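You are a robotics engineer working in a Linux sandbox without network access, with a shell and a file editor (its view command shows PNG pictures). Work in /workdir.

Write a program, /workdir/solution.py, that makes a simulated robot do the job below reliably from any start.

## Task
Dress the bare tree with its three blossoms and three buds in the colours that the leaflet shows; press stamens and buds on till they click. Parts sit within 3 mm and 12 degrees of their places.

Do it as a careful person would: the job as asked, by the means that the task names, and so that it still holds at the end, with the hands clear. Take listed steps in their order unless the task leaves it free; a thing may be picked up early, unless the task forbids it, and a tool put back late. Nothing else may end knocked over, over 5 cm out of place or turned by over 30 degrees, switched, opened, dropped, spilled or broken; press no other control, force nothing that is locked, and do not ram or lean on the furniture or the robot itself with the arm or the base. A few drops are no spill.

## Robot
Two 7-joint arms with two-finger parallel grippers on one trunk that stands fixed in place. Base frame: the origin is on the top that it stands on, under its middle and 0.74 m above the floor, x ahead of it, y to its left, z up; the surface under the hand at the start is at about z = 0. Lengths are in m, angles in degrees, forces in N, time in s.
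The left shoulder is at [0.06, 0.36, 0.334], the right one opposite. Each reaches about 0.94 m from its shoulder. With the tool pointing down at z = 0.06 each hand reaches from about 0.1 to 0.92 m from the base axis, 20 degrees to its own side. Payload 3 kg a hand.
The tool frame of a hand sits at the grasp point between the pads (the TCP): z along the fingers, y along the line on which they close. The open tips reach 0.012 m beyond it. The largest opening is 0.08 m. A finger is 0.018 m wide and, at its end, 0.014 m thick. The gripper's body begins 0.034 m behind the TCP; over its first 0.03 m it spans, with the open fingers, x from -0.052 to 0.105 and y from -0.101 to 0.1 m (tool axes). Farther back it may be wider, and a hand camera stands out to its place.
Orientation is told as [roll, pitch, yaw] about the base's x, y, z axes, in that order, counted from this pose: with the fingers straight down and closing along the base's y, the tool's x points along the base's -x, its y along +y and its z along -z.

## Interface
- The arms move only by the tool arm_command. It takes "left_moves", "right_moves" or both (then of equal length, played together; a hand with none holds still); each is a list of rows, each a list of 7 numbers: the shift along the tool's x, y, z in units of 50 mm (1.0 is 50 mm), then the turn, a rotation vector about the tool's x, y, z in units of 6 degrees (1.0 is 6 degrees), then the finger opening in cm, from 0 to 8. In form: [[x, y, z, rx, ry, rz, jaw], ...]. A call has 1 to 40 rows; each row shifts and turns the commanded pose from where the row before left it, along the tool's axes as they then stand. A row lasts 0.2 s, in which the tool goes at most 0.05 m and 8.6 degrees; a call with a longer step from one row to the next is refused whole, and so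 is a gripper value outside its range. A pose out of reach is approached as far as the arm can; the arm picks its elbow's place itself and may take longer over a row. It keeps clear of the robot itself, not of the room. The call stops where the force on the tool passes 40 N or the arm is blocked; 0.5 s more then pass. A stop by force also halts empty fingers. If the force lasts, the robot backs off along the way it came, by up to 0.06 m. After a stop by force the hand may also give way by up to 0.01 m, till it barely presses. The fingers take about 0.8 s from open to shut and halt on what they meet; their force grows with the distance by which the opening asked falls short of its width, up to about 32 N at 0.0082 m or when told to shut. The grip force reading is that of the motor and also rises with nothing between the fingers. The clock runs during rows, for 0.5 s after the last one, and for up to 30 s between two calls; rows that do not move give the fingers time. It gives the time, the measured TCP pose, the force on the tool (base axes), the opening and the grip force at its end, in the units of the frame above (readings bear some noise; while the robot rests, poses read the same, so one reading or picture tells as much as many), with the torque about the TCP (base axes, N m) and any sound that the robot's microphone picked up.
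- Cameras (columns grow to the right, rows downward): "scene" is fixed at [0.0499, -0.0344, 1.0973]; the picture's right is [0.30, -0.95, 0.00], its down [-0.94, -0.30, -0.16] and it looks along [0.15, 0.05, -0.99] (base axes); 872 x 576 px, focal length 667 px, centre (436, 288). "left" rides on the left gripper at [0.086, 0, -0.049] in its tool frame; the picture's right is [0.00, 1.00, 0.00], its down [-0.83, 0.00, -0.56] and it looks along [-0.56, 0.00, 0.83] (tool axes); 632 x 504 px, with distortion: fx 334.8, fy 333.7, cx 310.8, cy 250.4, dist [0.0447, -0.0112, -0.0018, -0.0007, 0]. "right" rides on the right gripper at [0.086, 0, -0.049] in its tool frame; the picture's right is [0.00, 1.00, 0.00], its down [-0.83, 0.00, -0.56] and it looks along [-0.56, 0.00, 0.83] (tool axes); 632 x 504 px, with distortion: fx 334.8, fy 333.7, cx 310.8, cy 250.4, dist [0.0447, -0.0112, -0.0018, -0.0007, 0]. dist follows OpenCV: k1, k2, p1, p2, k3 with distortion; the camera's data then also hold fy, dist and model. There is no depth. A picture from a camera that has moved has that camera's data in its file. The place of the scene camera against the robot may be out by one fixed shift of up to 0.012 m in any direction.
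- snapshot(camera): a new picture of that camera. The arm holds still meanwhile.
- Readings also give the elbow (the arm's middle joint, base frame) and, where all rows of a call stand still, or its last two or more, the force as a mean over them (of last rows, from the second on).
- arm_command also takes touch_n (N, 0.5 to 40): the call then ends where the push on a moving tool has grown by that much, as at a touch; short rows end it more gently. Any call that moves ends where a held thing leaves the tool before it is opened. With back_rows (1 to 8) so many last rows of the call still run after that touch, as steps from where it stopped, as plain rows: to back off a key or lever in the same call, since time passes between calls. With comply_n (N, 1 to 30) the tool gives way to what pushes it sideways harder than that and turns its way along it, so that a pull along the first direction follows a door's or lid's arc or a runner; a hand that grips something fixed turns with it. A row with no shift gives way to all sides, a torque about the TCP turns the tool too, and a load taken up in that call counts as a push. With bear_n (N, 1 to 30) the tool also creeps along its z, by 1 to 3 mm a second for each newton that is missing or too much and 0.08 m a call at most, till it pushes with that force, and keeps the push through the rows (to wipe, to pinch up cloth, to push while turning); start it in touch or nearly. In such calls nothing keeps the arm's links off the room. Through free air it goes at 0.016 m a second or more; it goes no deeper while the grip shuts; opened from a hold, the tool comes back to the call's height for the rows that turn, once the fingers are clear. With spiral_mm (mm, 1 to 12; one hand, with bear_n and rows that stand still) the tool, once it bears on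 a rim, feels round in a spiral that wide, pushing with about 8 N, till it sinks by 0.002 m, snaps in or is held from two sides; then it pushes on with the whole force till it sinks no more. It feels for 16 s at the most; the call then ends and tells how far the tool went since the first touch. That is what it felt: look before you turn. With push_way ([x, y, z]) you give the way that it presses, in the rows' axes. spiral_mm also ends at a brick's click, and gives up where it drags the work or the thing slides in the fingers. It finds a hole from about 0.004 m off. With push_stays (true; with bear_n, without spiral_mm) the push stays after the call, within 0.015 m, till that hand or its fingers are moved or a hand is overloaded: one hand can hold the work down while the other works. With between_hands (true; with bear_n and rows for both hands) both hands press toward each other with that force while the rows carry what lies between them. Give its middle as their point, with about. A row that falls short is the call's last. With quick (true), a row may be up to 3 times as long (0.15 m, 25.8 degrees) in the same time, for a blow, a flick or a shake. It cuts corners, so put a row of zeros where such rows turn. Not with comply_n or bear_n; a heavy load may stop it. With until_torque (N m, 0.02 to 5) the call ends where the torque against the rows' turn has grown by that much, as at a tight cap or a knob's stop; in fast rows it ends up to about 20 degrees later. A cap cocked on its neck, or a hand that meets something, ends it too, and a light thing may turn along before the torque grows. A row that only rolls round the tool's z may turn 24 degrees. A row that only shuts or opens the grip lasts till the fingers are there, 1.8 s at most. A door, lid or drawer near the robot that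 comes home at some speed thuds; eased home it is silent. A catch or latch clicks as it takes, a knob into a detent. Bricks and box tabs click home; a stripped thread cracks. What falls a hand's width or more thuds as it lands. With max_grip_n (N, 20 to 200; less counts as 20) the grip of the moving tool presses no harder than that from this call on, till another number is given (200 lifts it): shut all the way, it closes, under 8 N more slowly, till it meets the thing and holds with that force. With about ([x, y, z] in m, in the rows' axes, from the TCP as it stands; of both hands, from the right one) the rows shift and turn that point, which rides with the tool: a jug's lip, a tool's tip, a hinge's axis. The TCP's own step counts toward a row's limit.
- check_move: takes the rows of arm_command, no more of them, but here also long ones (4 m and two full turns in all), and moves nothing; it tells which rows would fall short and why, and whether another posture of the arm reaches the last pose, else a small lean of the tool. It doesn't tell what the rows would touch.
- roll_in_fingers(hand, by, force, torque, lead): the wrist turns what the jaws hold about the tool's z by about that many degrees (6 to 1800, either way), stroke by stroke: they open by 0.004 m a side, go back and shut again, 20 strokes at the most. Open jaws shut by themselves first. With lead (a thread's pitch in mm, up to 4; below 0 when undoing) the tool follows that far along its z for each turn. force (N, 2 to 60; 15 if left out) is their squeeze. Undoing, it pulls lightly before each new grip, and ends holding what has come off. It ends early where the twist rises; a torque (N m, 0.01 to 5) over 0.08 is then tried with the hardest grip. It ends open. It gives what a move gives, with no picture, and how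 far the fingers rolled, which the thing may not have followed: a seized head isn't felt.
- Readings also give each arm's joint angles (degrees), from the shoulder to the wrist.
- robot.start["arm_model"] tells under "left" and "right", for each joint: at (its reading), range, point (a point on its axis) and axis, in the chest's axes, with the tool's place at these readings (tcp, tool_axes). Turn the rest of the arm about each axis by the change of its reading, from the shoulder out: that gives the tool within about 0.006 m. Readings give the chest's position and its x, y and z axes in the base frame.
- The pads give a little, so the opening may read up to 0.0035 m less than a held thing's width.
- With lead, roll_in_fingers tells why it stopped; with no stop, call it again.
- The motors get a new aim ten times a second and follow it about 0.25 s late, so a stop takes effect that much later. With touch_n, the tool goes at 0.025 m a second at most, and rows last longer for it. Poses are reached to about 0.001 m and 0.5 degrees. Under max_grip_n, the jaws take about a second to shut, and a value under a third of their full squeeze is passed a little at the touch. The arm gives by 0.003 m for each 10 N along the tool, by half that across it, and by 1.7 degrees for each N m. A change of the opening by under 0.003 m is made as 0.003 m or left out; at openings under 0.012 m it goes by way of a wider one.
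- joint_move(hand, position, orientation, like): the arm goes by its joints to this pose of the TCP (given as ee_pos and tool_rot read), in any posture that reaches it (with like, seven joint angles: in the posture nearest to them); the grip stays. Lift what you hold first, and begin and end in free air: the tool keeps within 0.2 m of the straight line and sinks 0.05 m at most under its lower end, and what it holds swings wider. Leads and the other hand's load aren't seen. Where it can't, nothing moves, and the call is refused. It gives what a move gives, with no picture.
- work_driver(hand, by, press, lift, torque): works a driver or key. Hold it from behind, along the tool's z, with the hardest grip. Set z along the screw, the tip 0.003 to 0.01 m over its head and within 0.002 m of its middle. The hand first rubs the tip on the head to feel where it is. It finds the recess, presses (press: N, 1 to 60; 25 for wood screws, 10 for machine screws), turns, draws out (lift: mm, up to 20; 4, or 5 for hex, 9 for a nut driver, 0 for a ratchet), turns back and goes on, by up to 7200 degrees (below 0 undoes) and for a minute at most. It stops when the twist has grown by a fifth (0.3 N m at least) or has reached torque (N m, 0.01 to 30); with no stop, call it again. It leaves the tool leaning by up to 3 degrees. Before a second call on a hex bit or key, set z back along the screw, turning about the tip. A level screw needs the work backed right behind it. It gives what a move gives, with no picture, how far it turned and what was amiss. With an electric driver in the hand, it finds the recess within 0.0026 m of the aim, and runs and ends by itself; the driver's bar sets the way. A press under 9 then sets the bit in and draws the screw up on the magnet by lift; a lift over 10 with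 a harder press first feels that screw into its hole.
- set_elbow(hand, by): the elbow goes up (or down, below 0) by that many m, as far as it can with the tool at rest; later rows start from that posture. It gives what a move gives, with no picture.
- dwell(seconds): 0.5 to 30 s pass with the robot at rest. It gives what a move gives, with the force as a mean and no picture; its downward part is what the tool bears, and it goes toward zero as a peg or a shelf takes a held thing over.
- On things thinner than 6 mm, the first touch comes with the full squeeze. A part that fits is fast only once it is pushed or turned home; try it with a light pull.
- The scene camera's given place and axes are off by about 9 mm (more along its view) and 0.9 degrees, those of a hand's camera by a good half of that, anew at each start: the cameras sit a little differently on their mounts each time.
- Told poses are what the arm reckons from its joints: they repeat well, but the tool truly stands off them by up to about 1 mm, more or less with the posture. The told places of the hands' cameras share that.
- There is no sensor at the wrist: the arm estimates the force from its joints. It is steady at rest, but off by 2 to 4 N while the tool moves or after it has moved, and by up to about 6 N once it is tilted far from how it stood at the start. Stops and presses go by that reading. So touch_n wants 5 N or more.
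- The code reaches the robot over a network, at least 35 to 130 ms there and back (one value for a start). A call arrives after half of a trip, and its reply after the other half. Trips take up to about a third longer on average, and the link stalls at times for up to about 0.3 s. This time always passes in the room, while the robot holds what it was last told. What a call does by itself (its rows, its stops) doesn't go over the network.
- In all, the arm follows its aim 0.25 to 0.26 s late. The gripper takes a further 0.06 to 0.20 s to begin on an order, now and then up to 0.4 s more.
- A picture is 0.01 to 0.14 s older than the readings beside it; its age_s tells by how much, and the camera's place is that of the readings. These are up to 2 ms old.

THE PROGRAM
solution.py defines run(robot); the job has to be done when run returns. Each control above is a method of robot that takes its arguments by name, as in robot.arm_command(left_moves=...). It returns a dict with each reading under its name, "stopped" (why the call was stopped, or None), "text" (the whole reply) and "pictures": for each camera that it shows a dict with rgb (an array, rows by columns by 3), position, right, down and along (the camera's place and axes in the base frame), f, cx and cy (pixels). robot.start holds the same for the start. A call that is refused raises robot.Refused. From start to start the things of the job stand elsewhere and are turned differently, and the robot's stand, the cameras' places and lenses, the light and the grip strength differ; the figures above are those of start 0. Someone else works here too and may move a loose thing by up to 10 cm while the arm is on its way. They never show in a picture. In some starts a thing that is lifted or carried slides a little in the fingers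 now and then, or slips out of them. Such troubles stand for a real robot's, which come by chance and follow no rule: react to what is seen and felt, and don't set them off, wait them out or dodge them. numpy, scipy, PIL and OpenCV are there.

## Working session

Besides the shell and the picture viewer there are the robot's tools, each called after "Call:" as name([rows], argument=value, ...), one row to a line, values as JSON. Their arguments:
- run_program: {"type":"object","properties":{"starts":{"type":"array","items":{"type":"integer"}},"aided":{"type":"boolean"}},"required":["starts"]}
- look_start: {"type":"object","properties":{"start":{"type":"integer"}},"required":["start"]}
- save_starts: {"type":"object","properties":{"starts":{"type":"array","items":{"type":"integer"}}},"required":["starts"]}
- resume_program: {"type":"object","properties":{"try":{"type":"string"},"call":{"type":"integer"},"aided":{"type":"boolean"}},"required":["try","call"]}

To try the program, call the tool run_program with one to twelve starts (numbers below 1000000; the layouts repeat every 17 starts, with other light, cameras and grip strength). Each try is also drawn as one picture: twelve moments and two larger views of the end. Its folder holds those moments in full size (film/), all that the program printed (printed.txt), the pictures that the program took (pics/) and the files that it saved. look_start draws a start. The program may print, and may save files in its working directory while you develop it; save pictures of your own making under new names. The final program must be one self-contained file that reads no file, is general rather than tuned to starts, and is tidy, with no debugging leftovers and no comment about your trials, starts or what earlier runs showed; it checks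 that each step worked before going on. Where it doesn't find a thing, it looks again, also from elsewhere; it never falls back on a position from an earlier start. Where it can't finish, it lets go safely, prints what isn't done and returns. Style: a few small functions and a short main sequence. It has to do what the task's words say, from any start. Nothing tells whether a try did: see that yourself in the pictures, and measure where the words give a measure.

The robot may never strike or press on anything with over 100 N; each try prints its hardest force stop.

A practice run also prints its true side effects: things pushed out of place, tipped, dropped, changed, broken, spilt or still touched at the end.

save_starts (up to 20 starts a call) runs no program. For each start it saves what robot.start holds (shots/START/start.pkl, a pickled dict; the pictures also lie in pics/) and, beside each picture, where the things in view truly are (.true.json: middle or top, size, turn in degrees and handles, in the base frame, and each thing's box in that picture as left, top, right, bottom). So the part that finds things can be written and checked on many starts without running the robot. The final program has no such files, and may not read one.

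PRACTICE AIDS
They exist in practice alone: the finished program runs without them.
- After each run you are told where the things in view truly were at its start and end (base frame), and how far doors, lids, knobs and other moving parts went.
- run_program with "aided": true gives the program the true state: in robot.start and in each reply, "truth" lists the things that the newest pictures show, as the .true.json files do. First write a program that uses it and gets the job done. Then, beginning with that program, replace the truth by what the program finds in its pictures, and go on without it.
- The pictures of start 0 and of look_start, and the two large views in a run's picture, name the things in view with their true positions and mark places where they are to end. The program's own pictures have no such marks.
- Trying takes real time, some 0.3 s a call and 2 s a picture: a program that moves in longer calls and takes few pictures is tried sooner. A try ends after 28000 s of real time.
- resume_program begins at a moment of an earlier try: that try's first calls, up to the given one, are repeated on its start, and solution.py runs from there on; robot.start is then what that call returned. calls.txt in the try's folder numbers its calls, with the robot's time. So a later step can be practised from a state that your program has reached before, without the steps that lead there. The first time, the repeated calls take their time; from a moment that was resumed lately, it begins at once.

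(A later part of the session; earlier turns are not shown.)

View /workdir/tmp/sheet0.png

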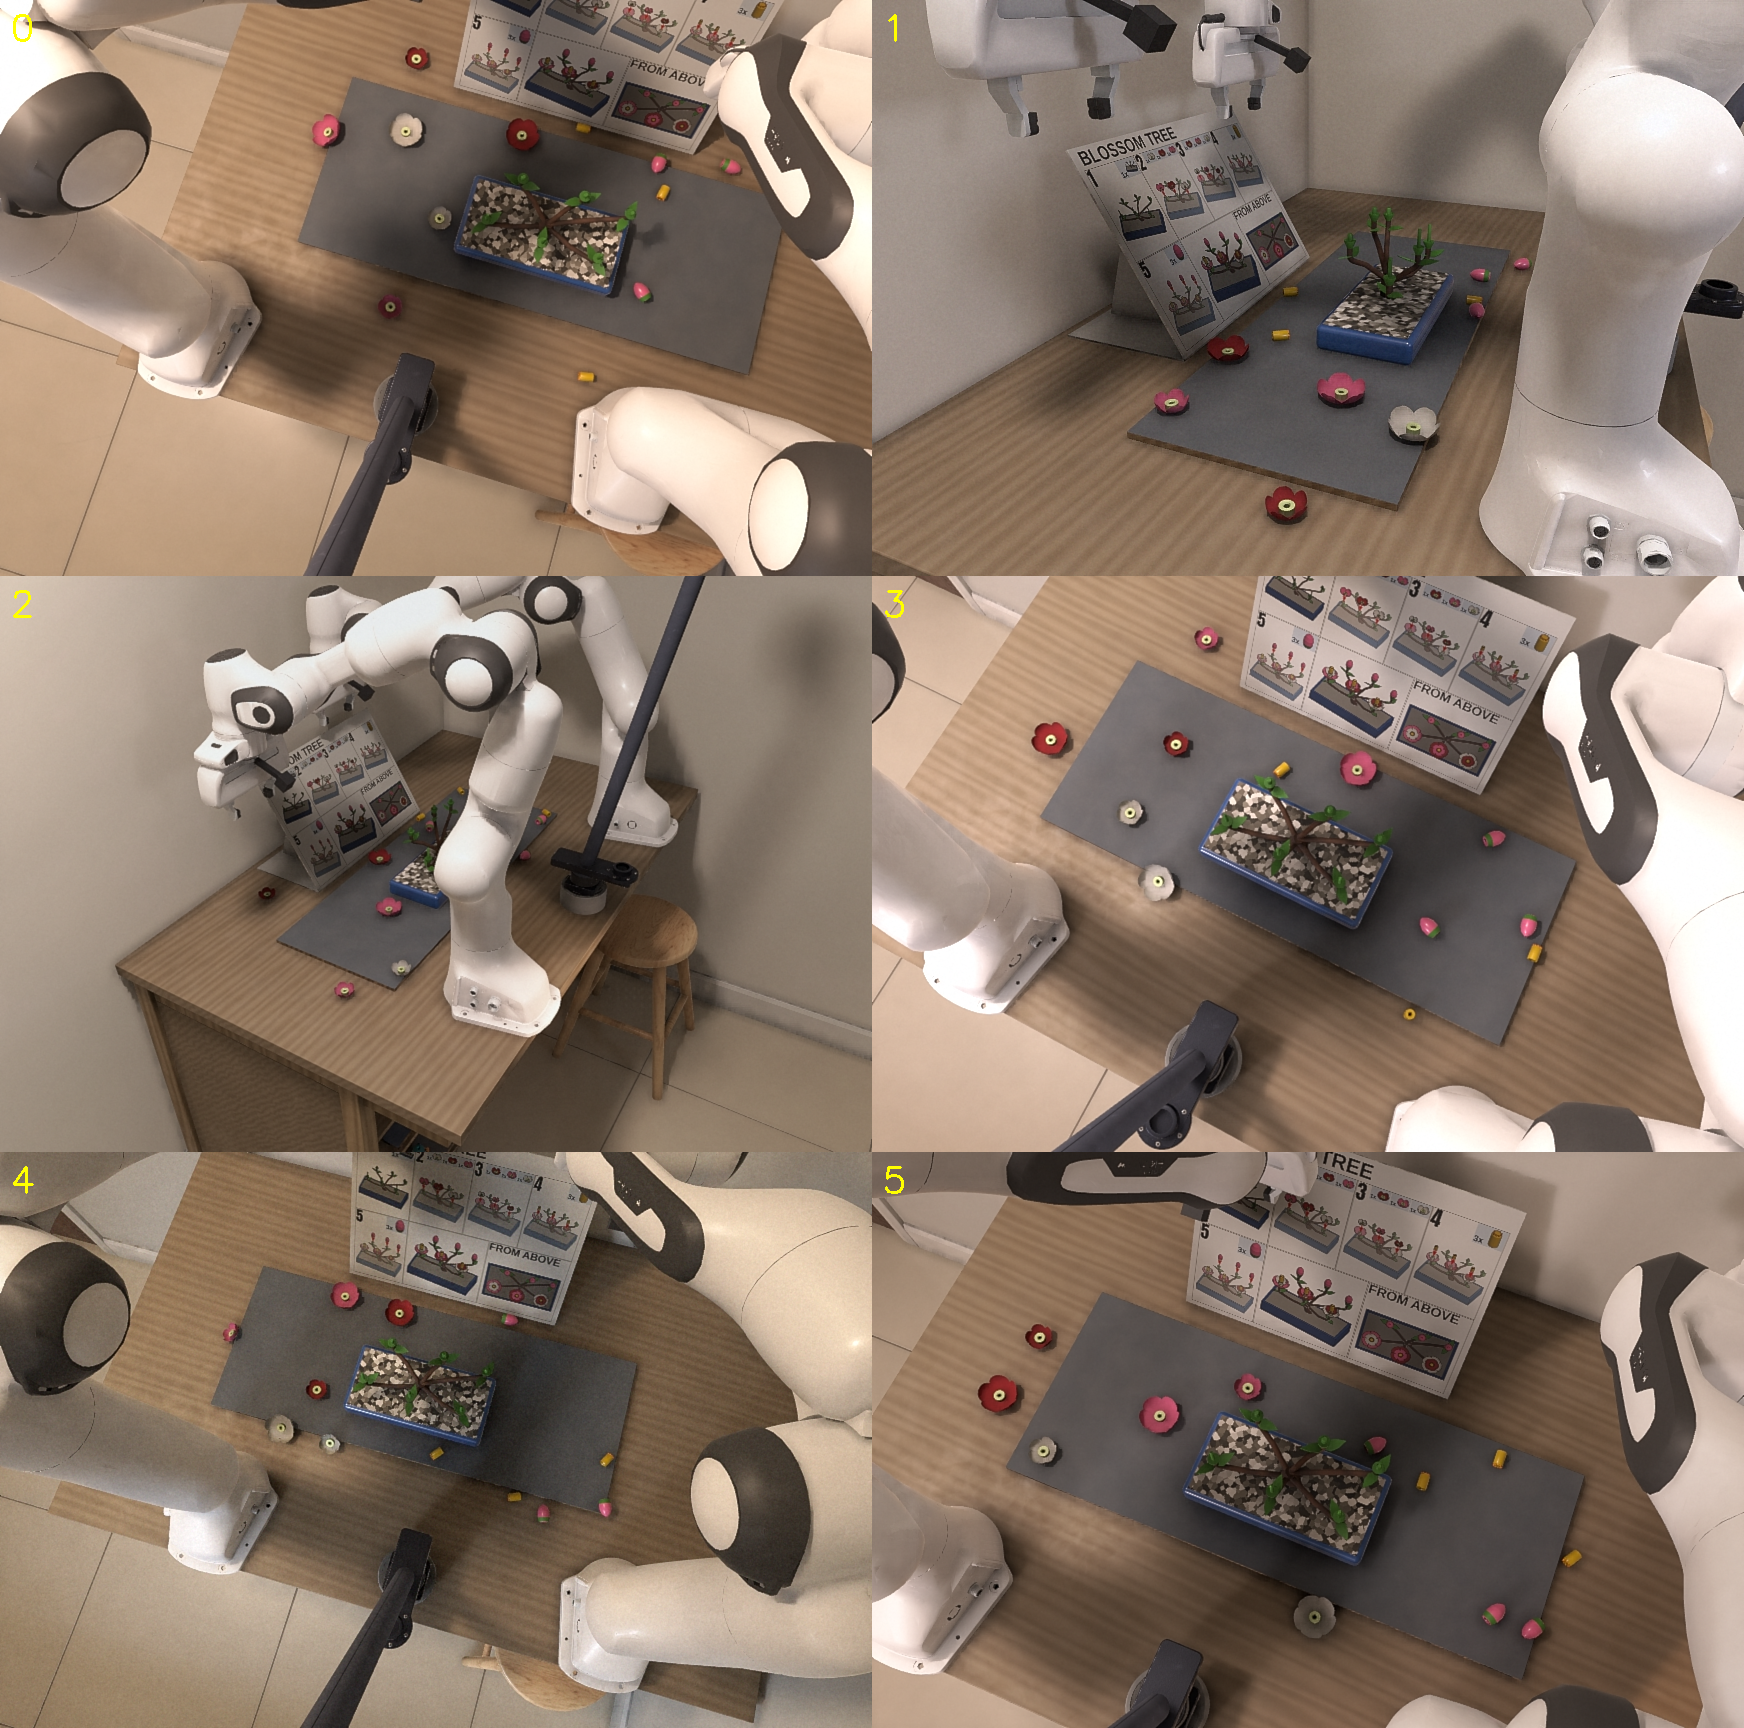

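View /workdir/tmp/sheet1.png

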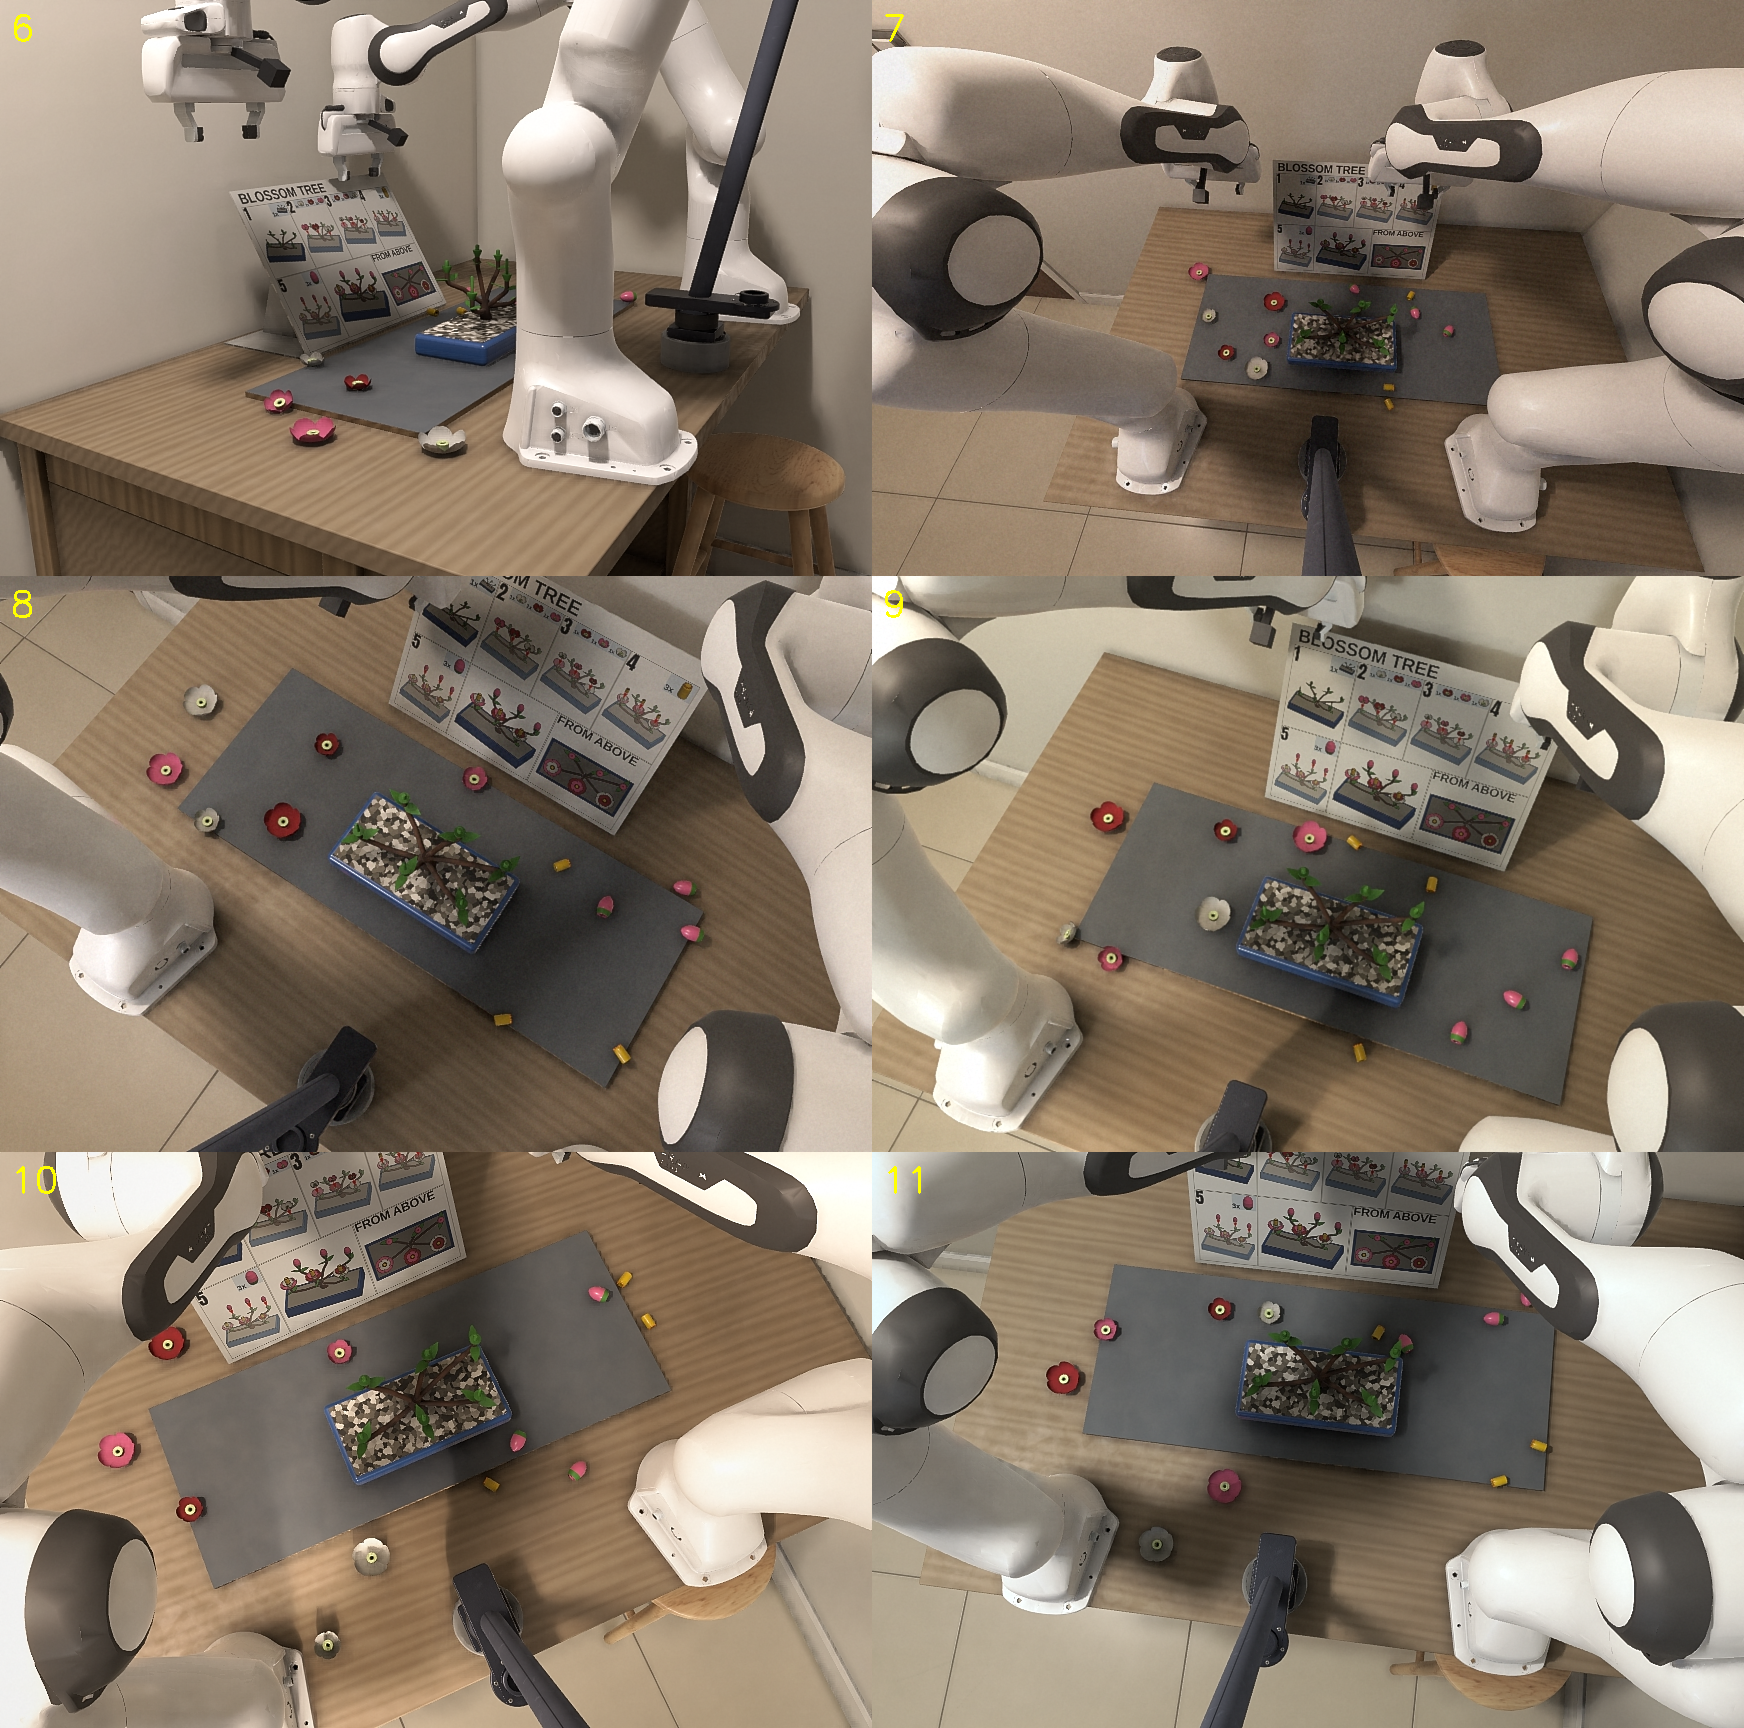

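View /workdir/tmp/sheet2.png

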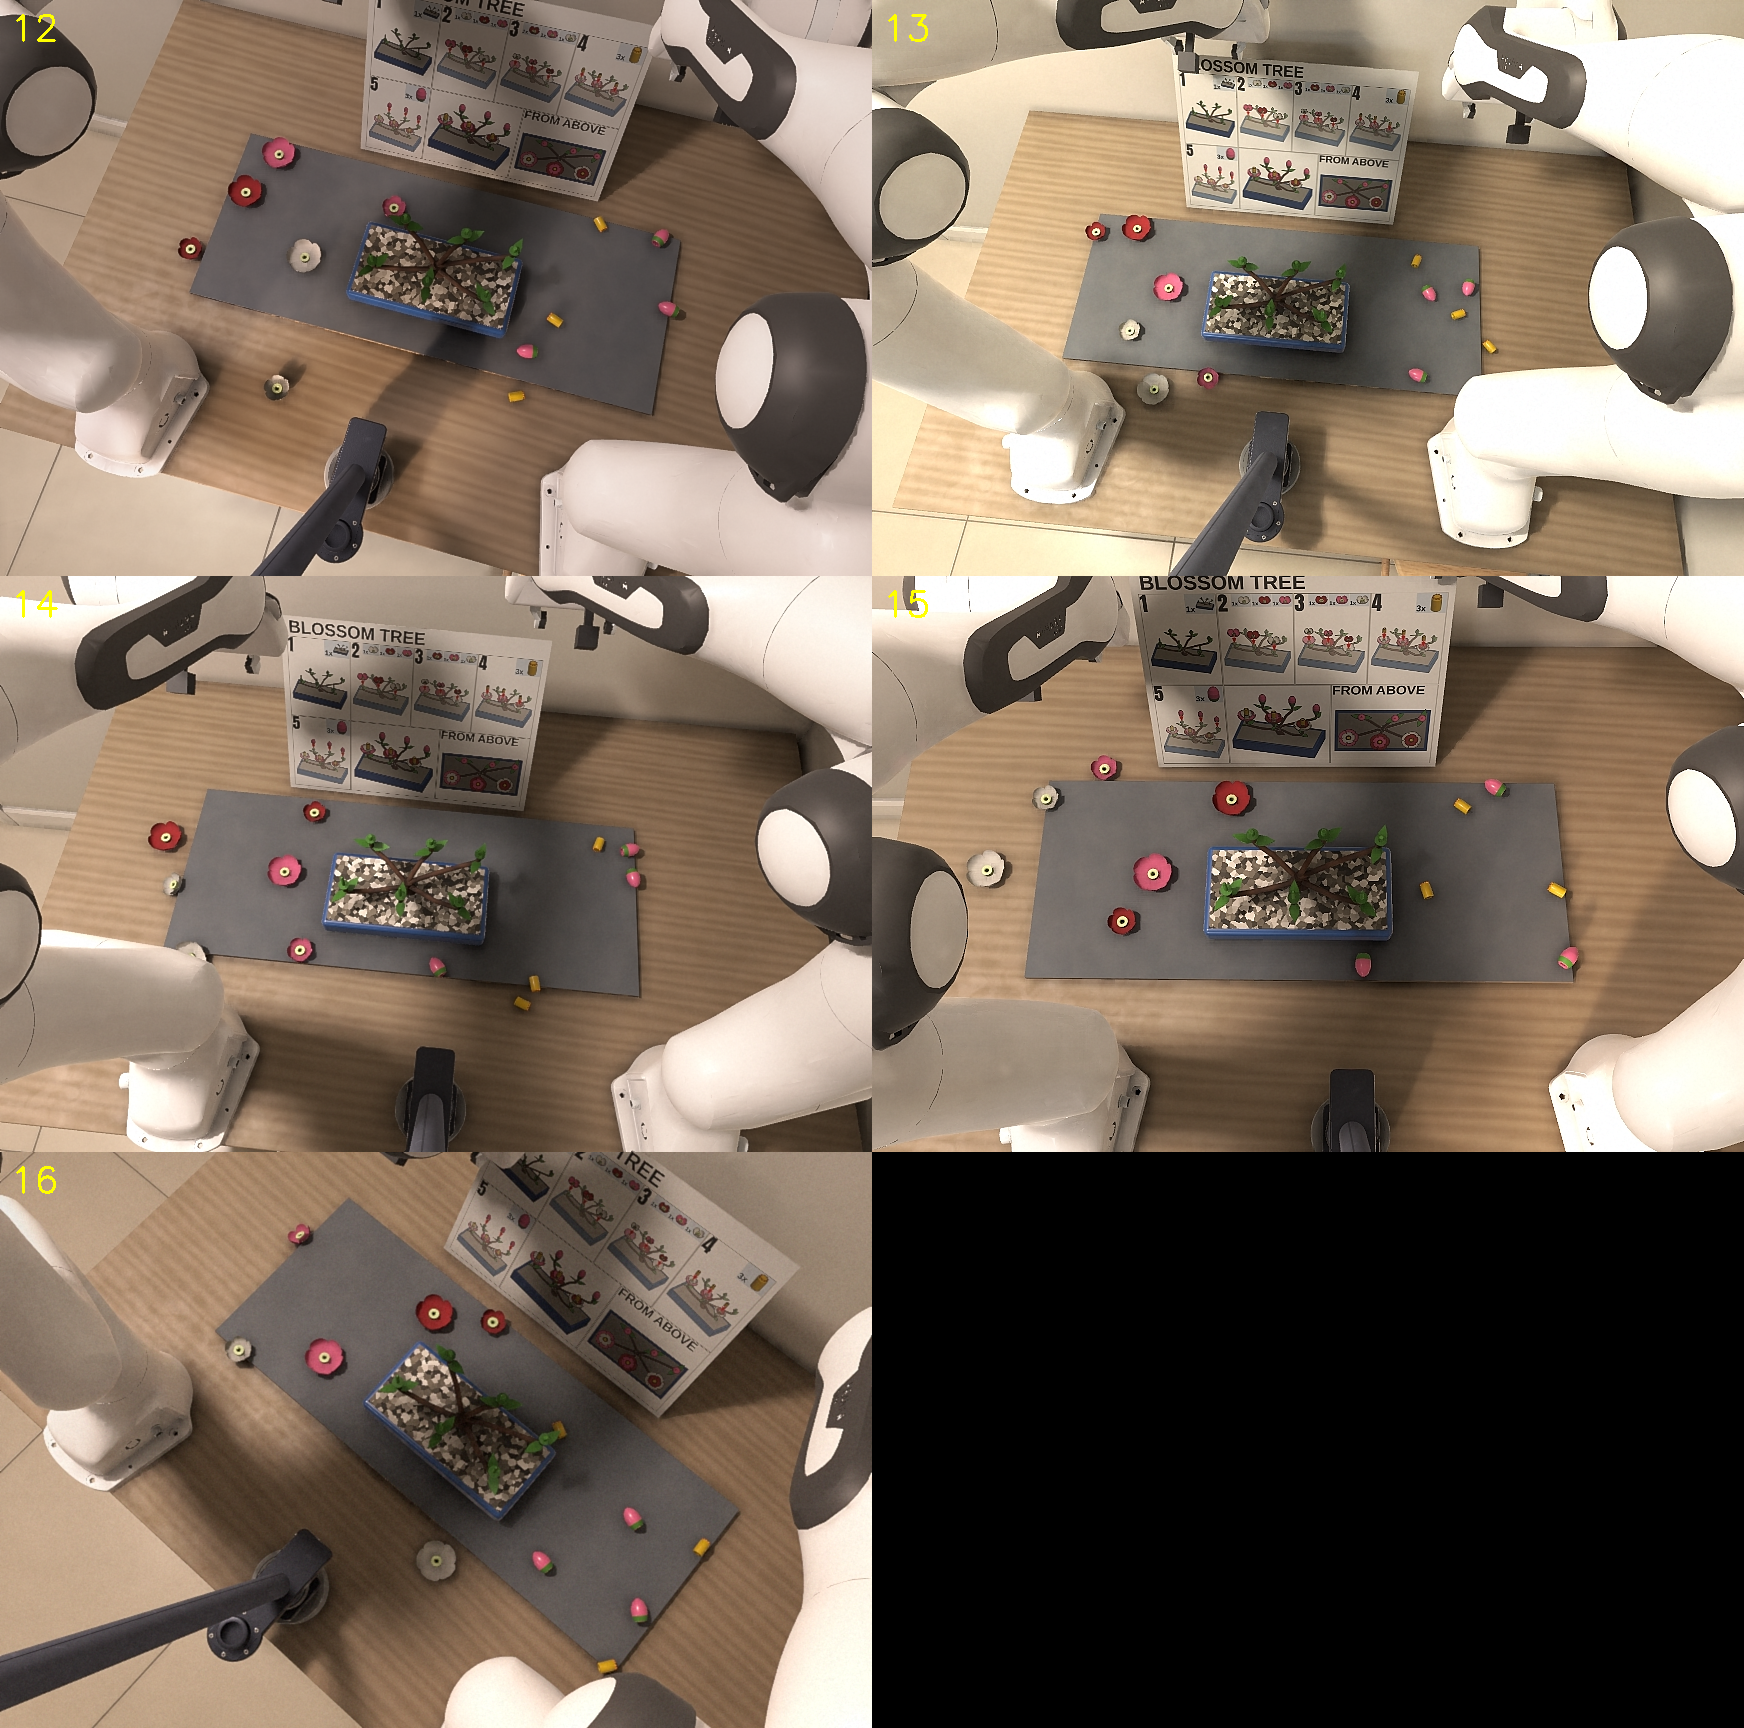

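```bash
cd /workdir; cat > base.py <<'E'
import numpy as np, cv2, pickle
from scipy.spatial.transform import Rotation as Rot
DOWN = np.diag([-1.0, 1.0, -1.0])
def rpy(r): return Rot.from_euler('xyz', r, degrees=True).as_matrix() @ DOWN
def to_rpy(R): return Rot.from_matrix(R @ DOWN).as_euler('xyz', degrees=True)
class Bot:
    def __init__(s, robot):
        s.r = robot; s.last = robot.start; s.jaw = {'left': 8, 'right': 8}; s.n = 0; s.log=[]
    def pose(s, h): return np.array(s.last[h + '_ee_pos']), rpy(s.last[h + '_tool_rot'])
    def rows(s, h, p, R, jaw, step=0.04, turn=7):
        p0, R0 = s.pose(h)
        rv = Rot.from_matrix(R0.T @ R).as_rotvec()
        n = max(1, int(np.ceil(max(np.linalg.norm(p - p0) / step, np.degrees(np.linalg.norm(rv)) / turn))))
        out = []
        for i in range(n):
            Ri = R0 @ Rot.from_rotvec(rv * i / n).as_matrix()
            out.append([*(Ri.T @ (p - p0) / n / 0.05), *(np.degrees(rv) / n / 6), jaw])
        return [[float(x) for x in r] for r in out]
    def go(s, h, p, R=None, jaw=None, step=0.04, **kw):
        p = np.array(p, float)
        if R is None: R = s.pose(h)[1]
        if jaw is not None: s.jaw[h] = jaw
        rows = s.rows(h, p, R, s.jaw[h], step)
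        for i in range(0, len(rows), 40):
            s.last = s.r.arm_command(**{h + '_moves': rows[i:i + 40]}, **kw)
        q, Q = s.pose(h)
        print('go', h, p.round(4), 'err', ((q - p) * 1000).round(1), 'ang', np.degrees(Rot.from_matrix(Q.T @ R).magnitude()).round(1), 'F', s.last[h + '_ft_force'], 'w', s.last[h + '_width'], s.last['stopped'], 'J', s.last[h+'_joint angles'], list(s.last.get('pictures', {})))
        return s.last
    def snap(s, c, name):
        o = s.r.snapshot(camera=c)
        pickle.dump(o, open(f'{name}.pkl', 'wb'))
        return o
def look_at(target, dist, yaw, pitch):
    """tool pose with the camera dist from the target"""
    R = rpy([0, pitch, yaw])
    al = R @ np.array([-0.5625, 0, 0.8268])
    cam = np.array(target) - al * dist
    return cam - R @ np.array([0.086, 0, -0.049]), R
E
cat base.py > solution.py; cat >> solution.py <<'E'
def run(robot):
    b = Bot(robot)
    print(robot.start.get('truth'))
    print([m for m in dir(robot) if not m.startswith('_')])
    o=b.go('left', [0.42, 0.25, 0.33], rpy([0,0,0])); print(o['text']); print(o.keys())
    T=np.array([0.322,-0.13,0.1])
    b.go('right', [0.42, -0.2, 0.33], rpy([0,0,0]))
    b.go('right', *look_at([0.62,-0.13,0.13],0.3,0,-15)); o=b.snap('right','leaf'); print(o['text']); print(o.keys())
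    b.go('right', *look_at([0.59,-0.26,0.07],0.17,0,-10)); b.snap('right','leaf2')
    b.go('right', [0.42, -0.2, 0.3], rpy([0,0,0]))
    b.go('right', *look_at(T,0.27,0,0)); b.snap('right','tree1')
    b.go('right', *look_at(T,0.27,0,30)); b.snap('right','tree2')
    b.go('right', *look_at(T,0.27,90,0)); b.snap('right','tree3')
    b.go('right', *look_at(T+[0,-0.05,0],0.25,90,-35)); b.snap('right','tree4'); b.snap('scene','sc')
    b.go('right', [0.42, -0.33, 0.25], rpy([0,0,0]))
    b.go('right', [0.46, -0.30, 0.05], rpy([0,0,0])); b.snap('right','parts')
    b.go('left', [0.40, 0.133, 0.25], rpy([0,0,0]))
    b.go('left', [0.429, 0.133, 0.045], rpy([0,0,0])); b.snap('left','ring')
    b.go('left', [0.429, 0.133, 0.25], rpy([0,0,0]))
E
```

```text
(no output)
```

Call:
run_program(starts=[0], aided=true)

```text
start 0: the program ran to its end; ended at 27 s after 23 calls; force stops 0; side effects: none; picture: runs/003_start0/film.png
truly, at the start (base frame, m): large petal ring middle [0.392, 0.259, 0.014], turned 5.0 degrees; small petal ring middle [0.302, 0.036, 0.017], turned 83.0 degrees; large petal ring middle [0.478, -0.055, 0.018], turned 115.0 degrees; small petal ring middle [0.14, 0.071, 0.008], turned 23.0 degrees; large petal ring middle [0.429, 0.133, 0.018], turned 166.0 degrees; small petal ring middle [0.562, 0.155, 0.008], turned 114.0 degrees; stamen middle [0.123, -0.262, 0.007], turned 11.0 degrees; flower bud middle [0.529, -0.405, 0.011], turned -162.0 degrees; stamen middle [0.451, -0.305, 0.016], turned -102.0 degrees; flower bud middle [0.495, -0.285, 0.019], turned -97.0 degrees; stamen middle [0.525, -0.151, 0.007], turned 2.0 degrees; flower bud middle [0.28, -0.31, 0.019], turned 138.0 degrees; blossom tree leaflet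 middle [0.63, -0.13, 0.133], turned -90.0 degrees; bare tree middle [0.322, -0.13, 0.087], turned -90.0 degrees; grey project board middle [0.35, -0.13, 0.005], turned -90.0 degrees
truly, at the end (base frame, m): large petal ring middle [0.392, 0.259, 0.014], turned 5.0 degrees; small petal ring middle [0.302, 0.036, 0.017], turned 83.0 degrees; large petal ring middle [0.478, -0.055, 0.018], turned 115.0 degrees; small petal ring middle [0.14, 0.071, 0.008], turned 23.0 degrees; large petal ring middle [0.429, 0.133, 0.018], turned 166.0 degrees; small petal ring middle [0.562, 0.155, 0.008], turned 114.0 degrees; flower bud middle [0.529, -0.405, 0.011], turned -162.0 degrees; stamen middle [0.451, -0.305, 0.016], turned -102.0 degrees; flower bud middle [0.495, -0.285, 0.019], turned -97.0 degrees; stamen middle [0.525, -0.151, 0.007], turned 2.0 degrees; grey project board middle [0.35, -0.13, 0.005], turned -90.0 degrees; bare tree middle [0.322, -0.13, 0.087], turned -90.0 degrees; blossom tree leaflet middle [0.63, -0.13, 0.133], turned -90.0 degrees
l's z of: [280.0, -140.0]
chest position: [-0.0, -0.0001, 0.3339]
chest axes: [[1.0, 0.0001, 0.0], [-0.0001, 1.0, 0.0], [0.0, 0.0, 1.0]]
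dict_keys(['stopped', 'text', 't', 'left_ee_pos', 'left_tool_rot', 'left_ft_force', 'left_ft_torque', 'left_width', 'left_finger_force', 'left_joint angles', 'left_elbow', 'right_ee_pos', 'right_tool_rot', 'right_ft_force', 'right_ft_torque', 'right_width', 'right_finger_force', 'right_joint angles', 'right_elbow', "left joints allow a turn about the tool's z of", 'chest position', 'chest axes', 'truth', 'pictures'])
go right [ 0.42 -0.2   0.33] err [-0.4  0.1 -0.3] ang 0.2 F [-1.2, -0.9, 0.6] w 0.0801 None J [10.0, -27.7, 13.2, 146.2, 6.7, 61.0, 18.4] []
go right [ 0.4886 -0.13    0.3008] err [ 0.3 -0.4  0.3] ang 0.2 F [-1.4, -1.3, 0.5] w 0.0801 None J [7.2, -15.0, 22.3, 143.0, -2.5, 38.0, 31.3] []
taken
dict_keys(['stopped', 'text', 'taken', 'truth', 'pictures'])
go right [ 0.5646 -0.26    0.1585] err [ 1.3  0.5 -0.4] ang 0.3 F [-1.9, -1.3, 1.2] w 0.0801 None J [-2.1, 8.4, 12.6, 141.1, -9.9, 21.0, 19.1] []
go right [ 0.42 -0.2   0.3 ] err [-0.8 -0.1  0.8] ang 0.4 F [1.6, -1.5, -1.5] w 0.0801 None J [6.3, -26.2, 17.2, 149.2, 8.8, 56.1, 17.1] []
go right [ 0.2561 -0.13    0.2742] err [-0.1 -0.4  0.3] ang 0.5 F [-0.5, -0.8, 2.0] w 0.0801 None J [23.4, -46.7, 27.1, 164.8, 22.8, 60.6, 30.9] []
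go right [ 0.3521 -0.13    0.2838] err [ 0.1 -0.2  0.5] ang 0.3 F [-0.6, -0.9, -0.7] w 0.0801 None J [13.2, -11.7, 16.8, 136.7, 17.5, 82.1, 22.5] []
go right [ 0.322  -0.1959  0.2742] err [-0.3 -0.  -0.3] ang 0.5 F [-0.5, -0.6, -0.5] w 0.0801 None J [26.9, -40.9, 5.4, 164.7, 4.5, 56.1, -62.0] []
go right [ 0.322  -0.3152  0.1978] err [-0.5 -0.3  0.2] ang 0.5 F [2.3, -0.2, 1.5] w 0.0801 None J [-39.6, -40.4, 33.4, 173.1, 60.1, 70.7, -140.8] []
go right [ 0.42 -0.33  0.25] err [ 0.3  0.1 -0.1] ang 0.8 F [-0.1, -0.5, 1.5] w 0.0801 None J [-59.7, -56.1, 63.8, 154.1, 51.7, 69.8, -34.6] []
go right [ 0.46 -0.3   0.05] err [-0.1  1.6  0.3] ang 0.2 F [-1.2, -2.1, 1.6] w 0.0801 None J [-90.0, -49.0, 112.3, 146.3, 79.7, 45.4, -43.6] []
go left [0.4   0.133 0.25 ] err [-0.8  0.   0.4] ang 0.2 F [0.1, 0.1, 1.2] w 0.0801 None J [23.2, -17.7, 10.8, 150.6, 4.3, 47.0, 30.5] []
go left [0.429 0.133 0.045] err [ 1.3 -0.1  0. ] ang 0.1 F [-1.5, -2.1, 1.5] w 0.0801 None J [22.7, 18.8, 6.9, 148.1, -9.4, 13.5, 38.4] []
go left [0.429 0.133 0.25 ] err [-1.2  0.6  0.9] ang 0.1 F [-1.0, 1.0, -0.9] w 0.0801 None J [19.8, -13.6, 11.9, 146.6, 3.8, 46.8, 28.7] []
```

```bash
cd /workdir; ls runs/003_start0 runs/003_start0/*/; cat runs/003_start0/calls.txt | cut -c1-200; cut -c1-400 runs/003_start0/printed.txt | head -32
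```

```text
runs/003_start0:
calls.txt
film
film.png
leaf.pkl
leaf2.pkl
parts.pkl
pics
printed.txt
ring.pkl
sc.pkl
solution.py
tree1.pkl
tree2.pkl
tree3.pkl
tree4.pkl

runs/003_start0/film/:
00_0s.png
01_6s.png
02_6s.png
03_11s.png
04_11s.png
05_17s.png
06_17s.png
07_17s.png
08_17s.png
09_22s.png
10_22s.png
11_27s.png

runs/003_start0/pics/:
000_left.json
000_left.png
000_right.json
000_right.png
000_scene.json
000_scene.png
004_right.json
004_right.png
007_right.json
007_right.png
010_right.json
010_right.png
013_right.json
013_right.png
015_right.json
015_right.png
018_right.json
018_right.png
019_scene.json
019_scene.png
023_right.json
023_right.png
026_left.json
026_left.png
1 1.6 s arm_command
2 2.9 s arm_command
3 4.1 s arm_command
4 4.1 s snapshot
5 5.9 s arm_command
6 5.9 s snapshot
7 7.7 s arm_command
8 9.4 s arm_command
9 9.4 s snapshot
10 11.0 s arm_command
11 11.0 s snapshot
12 14.5 s arm_command
13 14.6 s snapshot
14 16.6 s arm_command
15 16.7 s snapshot
16 16.7 s snapshot
17 20.1 s arm_command
18 21.8 s arm_command
19 21.9 s snapshot
20 23.2 s arm_command
21 25.0 s arm_command
22 25.0 s snapshot
23 26.8 s arm_command
[{'name': 'large petal ring', 'centre': [0.392, 0.259, 0.014], 'size': [0.056, 0.056, 0.018], 'yaw': 5.0, 'tilt': 31, 'foot_top_z': [-0.009, 0.038]}, {'name': 'small petal ring', 'centre': [0.302, 0.036, 0.017], 'size': [0.039, 0.039, 0.015], 'yaw': 83.0, 'tilt': 0, 'foot_top_z': [0.009, 0.024]}, {'name': 'large petal ring', 'centre': [0.478, -0.055, 0.018], 'size': [0.056, 0.056, 0.018], 'yaw': 1
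['Refused', 'start']
go left [0.42 0.25 0.33] err [ 0.1 -0.6 -0.9] ang 0.2 F [-0.4, -0.6, 1.7] w 0.0801 None J [17.2, -30.3, -0.2, 149.2, 0.0, 61.0, 17.0] []
t: 1.6
left_ee_pos: [0.4201, 0.2494, 0.3291]
left_tool_rot: [-0.1, -0.2, -0.1]
left_ft_force: [-0.4, -0.6, 1.7]
left_ft_torque: [0.34, -0.15, 0.09]
left_width: 0.0801
left_finger_force: 0.1
left_joint angles: [17.2, -30.3, -0.2, 149.2, 0.0, 61.0, 17.0]
left_elbow: [-0.0239, 0.386, 0.648]
right_ee_pos: [0.4771, -0.3393, 0.2918]
right_tool_rot: [0.0, 0.1, 0.1]
right_ft_force: [0.7, 0.3, -1.3]
right_ft_torque: [-0.16, 0.07, -0.02]
right_width: 0.0801
right_finger_force: 0.0
right_joint angles: [1.4, -19.7, 1.4, 145.9, 0.6, 53.8, 2.3]
right_elbow: [0.031, -0.3589, 0.659]
left joints allow a turn about the tool's z of: [280.0, -140.0]
chest position: [-0.0, -0.0001, 0.3339]
chest axes: [[1.0, 0.0001, 0.0], [-0.0001, 1.0, 0.0], [0.0, 0.0, 1.0]]
dict_keys(['stopped', 'text', 't', 'left_ee_pos', 'left_tool_rot', 'left_ft_force', 'left_ft_torque', 'left_width', 'left_finger_force', 'left_joint angles', 'left_elbow', 'right_ee_pos', 'right_tool_rot', 'right_ft_force', 'right_ft_torque', 'right_width', 'right_finger_force', 'right_joint angles', 'right_elbow', "left joints allow a turn about the tool's z of", 'chest position', 'chest axes', '
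go right [ 0.42 -0.2   0.33] err [-0.4  0.1 -0.3] ang 0.2 F [-1.2, -0.9, 0.6] w 0.0801 None J [10.0, -27.7, 13.2, 146.2, 6.7, 61.0, 18.4] []
go right [ 0.4886 -0.13    0.3008] err [ 0.3 -0.4  0.3] ang 0.2 F [-1.4, -1.3, 0.5] w 0.0801 None J [7.2, -15.0, 22.3, 143.0, -2.5, 38.0, 31.3] []
taken
dict_keys(['stopped', 'text', 'taken', 'truth', 'pictures'])
go right [ 0.5646 -0.26    0.1585] err [ 1.3  0.5 -0.4] ang 0.3 F [-1.9, -1.3, 1.2] w 0.0801 None J [-2.1, 8.4, 12.6, 141.1, -9.9, 21.0, 19.1] []
go right [ 0.42 -0.2   0.3 ] err [-0.8 -0.1  0.8] ang 0.4 F [1.6, -1.5, -1.5] w 0.0801 None J [6.3, -26.2, 17.2, 149.2, 8.8, 56.1, 17.1] []
go right [ 0.2561 -0.13    0.2742] err [-0.1 -0.4  0.3] ang 0.5 F [-0.5, -0.8, 2.0] w 0.0801 None J [23.4, -46.7, 27.1, 164.8, 22.8, 60.6, 30.9] []
go right [ 0.3521 -0.13    0.2838] err [ 0.1 -0.2  0.5] ang 0.3 F [-0.6, -0.9, -0.7] w 0.0801 None J [13.2, -11.7, 16.8, 136.7, 17.5, 82.1, 22.5] []
```

```bash
cd /workdir; cat > mont.py <<'E'
import sys,cv2,numpy as np
def mont(files,out,cols=2,scale=1.0):
    ims=[cv2.imread(f) if isinstance(f,str) else f for f in files]
    h=max(i.shape[0] for i in ims); w=max(i.shape[1] for i in ims)
    ims=[cv2.copyMakeBorder(i,0,h-i.shape[0],0,w-i.shape[1],0) for i in ims]
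    while len(ims)%cols: ims.append(ims[0]*0)
    m=np.vstack([np.hstack(ims[j:j+cols]) for j in range(0,len(ims),cols)])
    if scale!=1: m=cv2.resize(m,None,fx=scale,fy=scale,interpolation=cv2.INTER_AREA if scale<1 else cv2.INTER_CUBIC)
    cv2.imwrite(out,m)
if __name__=='__main__':
    mont(sys.argv[4:],sys.argv[1],int(sys.argv[2]),float(sys.argv[3]))
E
P=runs/003_start0/pics; python3 -c "
import cv2
from mont import mont
P='$P/'
mont([cv2.imread(P+f)[::-1,::-1].copy() for f in ['004_right.png','007_right.png']],'tmp/a.png',2,1.3)
mont([P+f for f in ['010_right.png','013_right.png','015_right.png','018_right.png','023_right.png','026_left.png']],'tmp/b.png',2,1)
"
```

```text
(no output)
```

View /workdir/tmp/a.png

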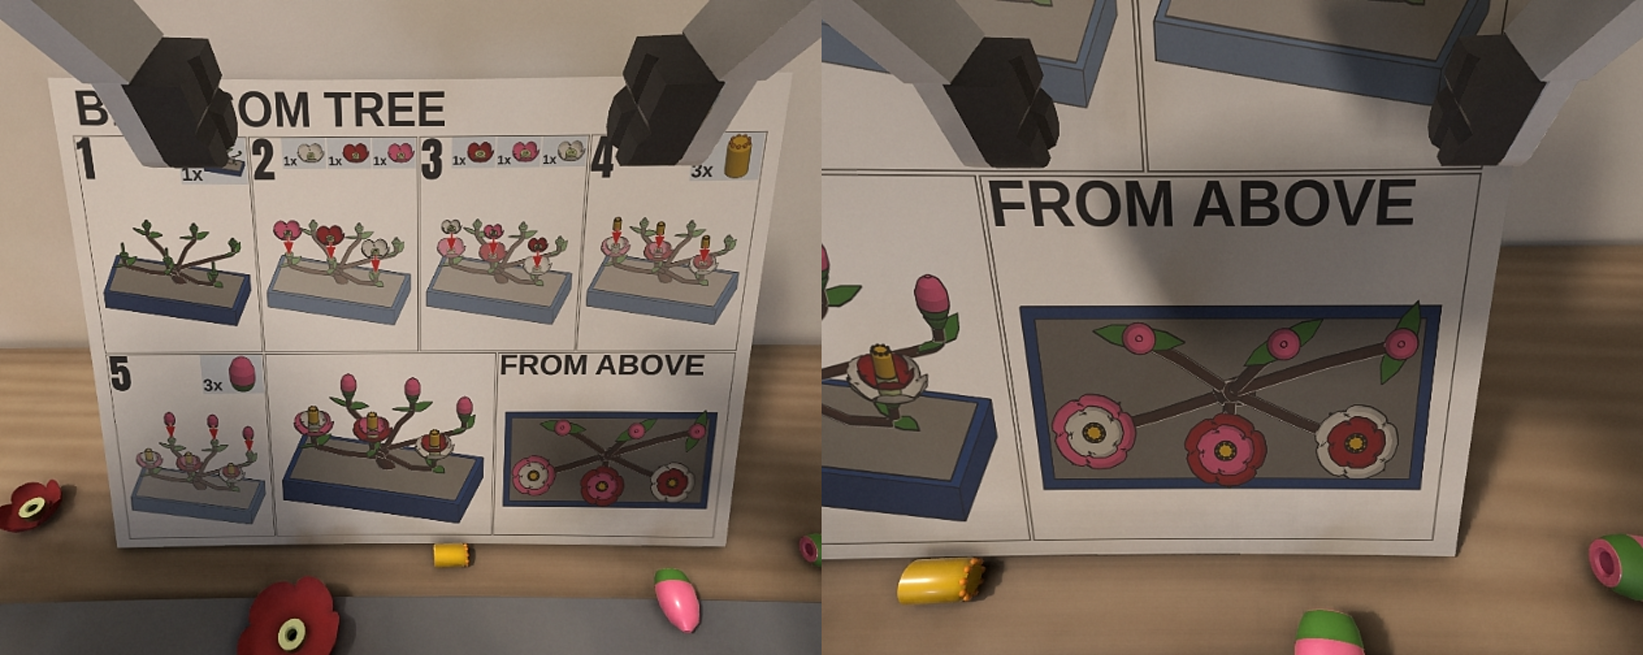

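View /workdir/tmp/b.png

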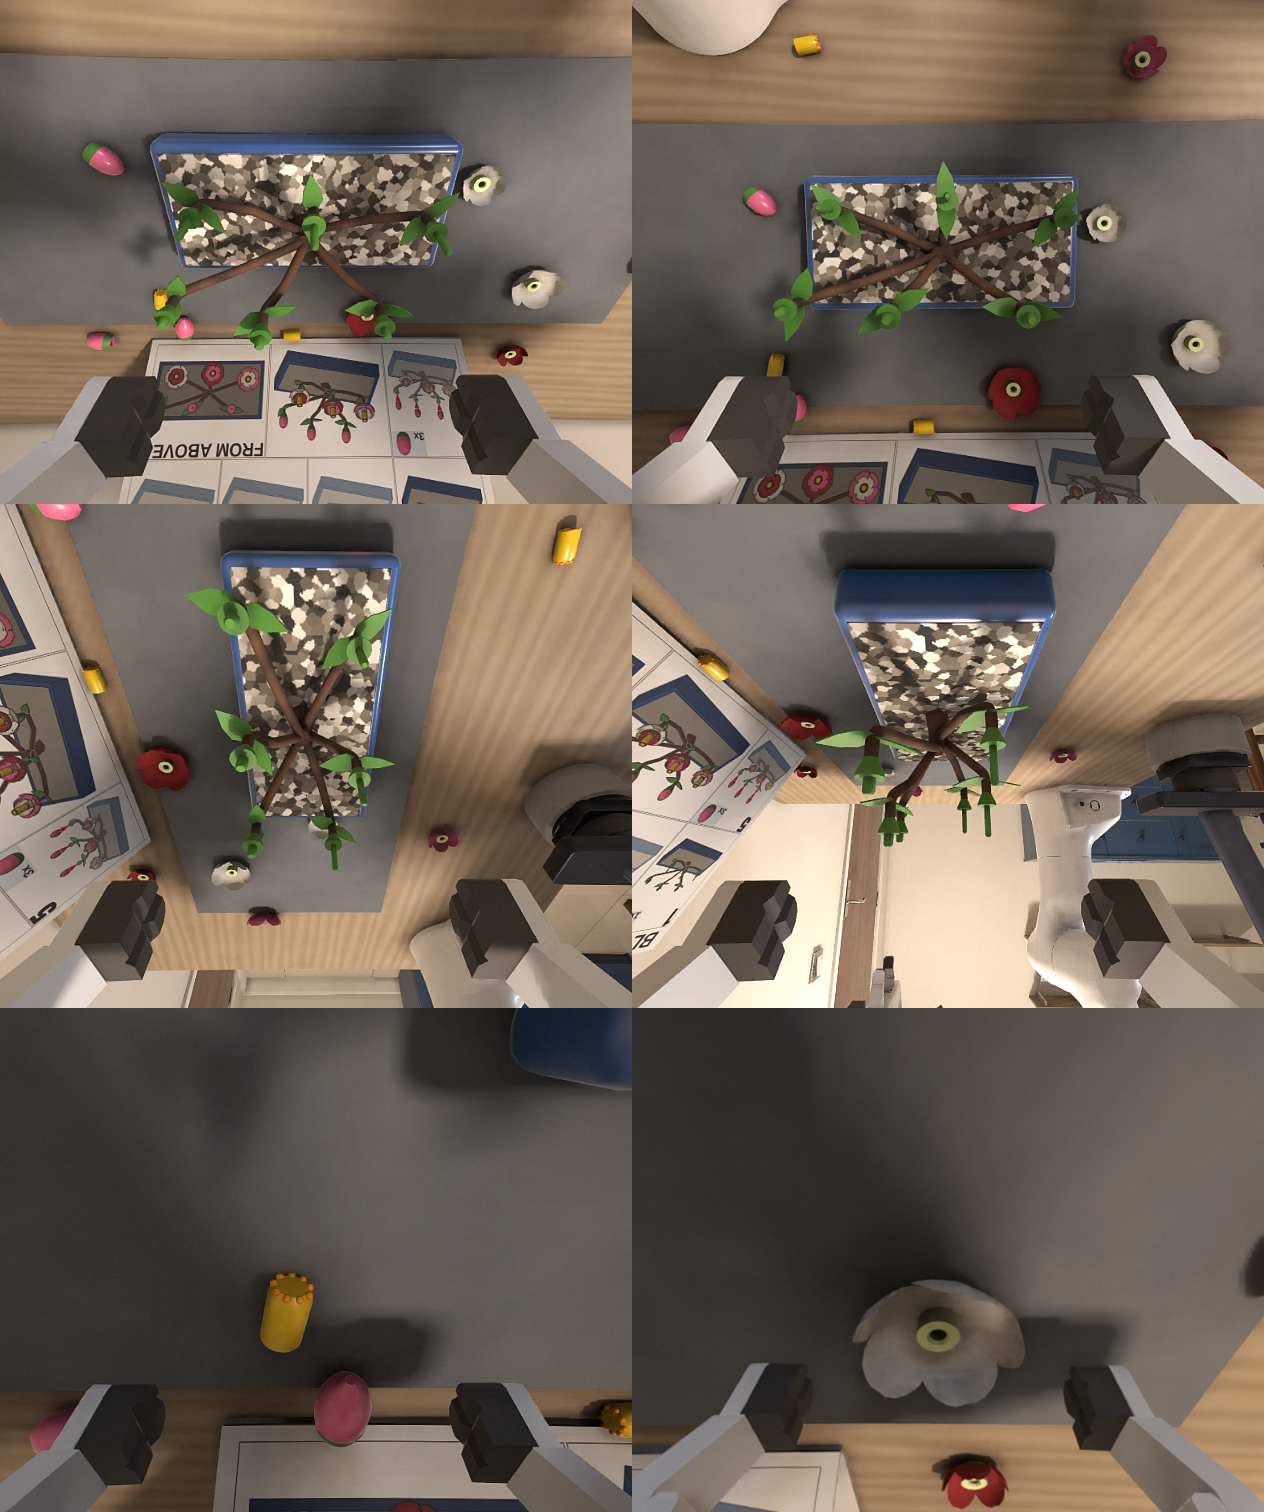

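```bash
cd /workdir; cat base.py > solution.py; cat >> solution.py <<'E'
def run(robot):
    b = Bot(robot)
    D=[]
    def shot(h,name):
        o=robot.snapshot(camera=h); D.append(dict(name=name,h=h,pic=o['pictures'][h],pose=b.pose(h),J=b.last[h+'_joint angles'],w=b.last[h+'_width']))
    b.go('left', [0.42, 0.35, 0.33], rpy([0,0,0]))
    b.go('right', [0.42, -0.2, 0.33], rpy([0,0,0]))
    for h in('right','left'):
        for yaw in (0,-45,-90,45,90):
            b.go(h,[0.322,-0.13,0.21],rpy([0,0,yaw])); shot(h,'yaw')
        for p,r in (([0.36,-0.20,0.2],[0,25,0]),([0.36,-0.06,0.2],[0,25,0]),([0.36,-0.13,0.28],[0,30,0]),([0.30,-0.13,0.19],[0,-25,0]),([0.30,-0.13,0.21],[20,0,0]),([0.30,-0.13,0.21],[-20,0,0])):
            b.go(h,p,rpy(r)); shot(h,'other')
        b.go(h,[0.29,-0.13,0.2],rpy([0,0,0]))
        for y in (-0.23,-0.13,-0.03):
            b.go(h,[0.27,y,0.16],rpy([0,0,0])); shot(h,'peg')
        b.go(h,[0.27,-0.03,0.25],rpy([0,0,0]))
        b.go(h,[0.42,0.35 if h=='left' else -0.45,0.33],rpy([0,0,0]))
    pickle.dump(D,open('D.pkl','wb'))
    for h,p,r in (('right',[0.123,-0.262,0.012],[0,0,90]),('right',[0.123,-0.262,0.012],[0,30,30]),('right',[0.2,-0.36,0.012],[0,0,0]),('right',[0.28,-0.31,0.012],[0,0,0]),('left',[0.166,0.462,0.012],[0,0,45]),('left',[0.166,0.462,0.012],[0,35,45]),('left',[0.036,0.197,0.012],[0,0,-90]),('left',[0.123,-0.262,0.012],[0,0,-90]),('left',[0.05,0.0,0.012],[0,0,-90])):
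        rows=b.rows(h,np.array(p),rpy(r),8)
        o=robot.check_move(**{h+'_moves':rows}); print(h,p,r,len(rows),{k:v for k,v in o.items() if k not in('truth','pictures')})
E
```

```text
(no output)
```

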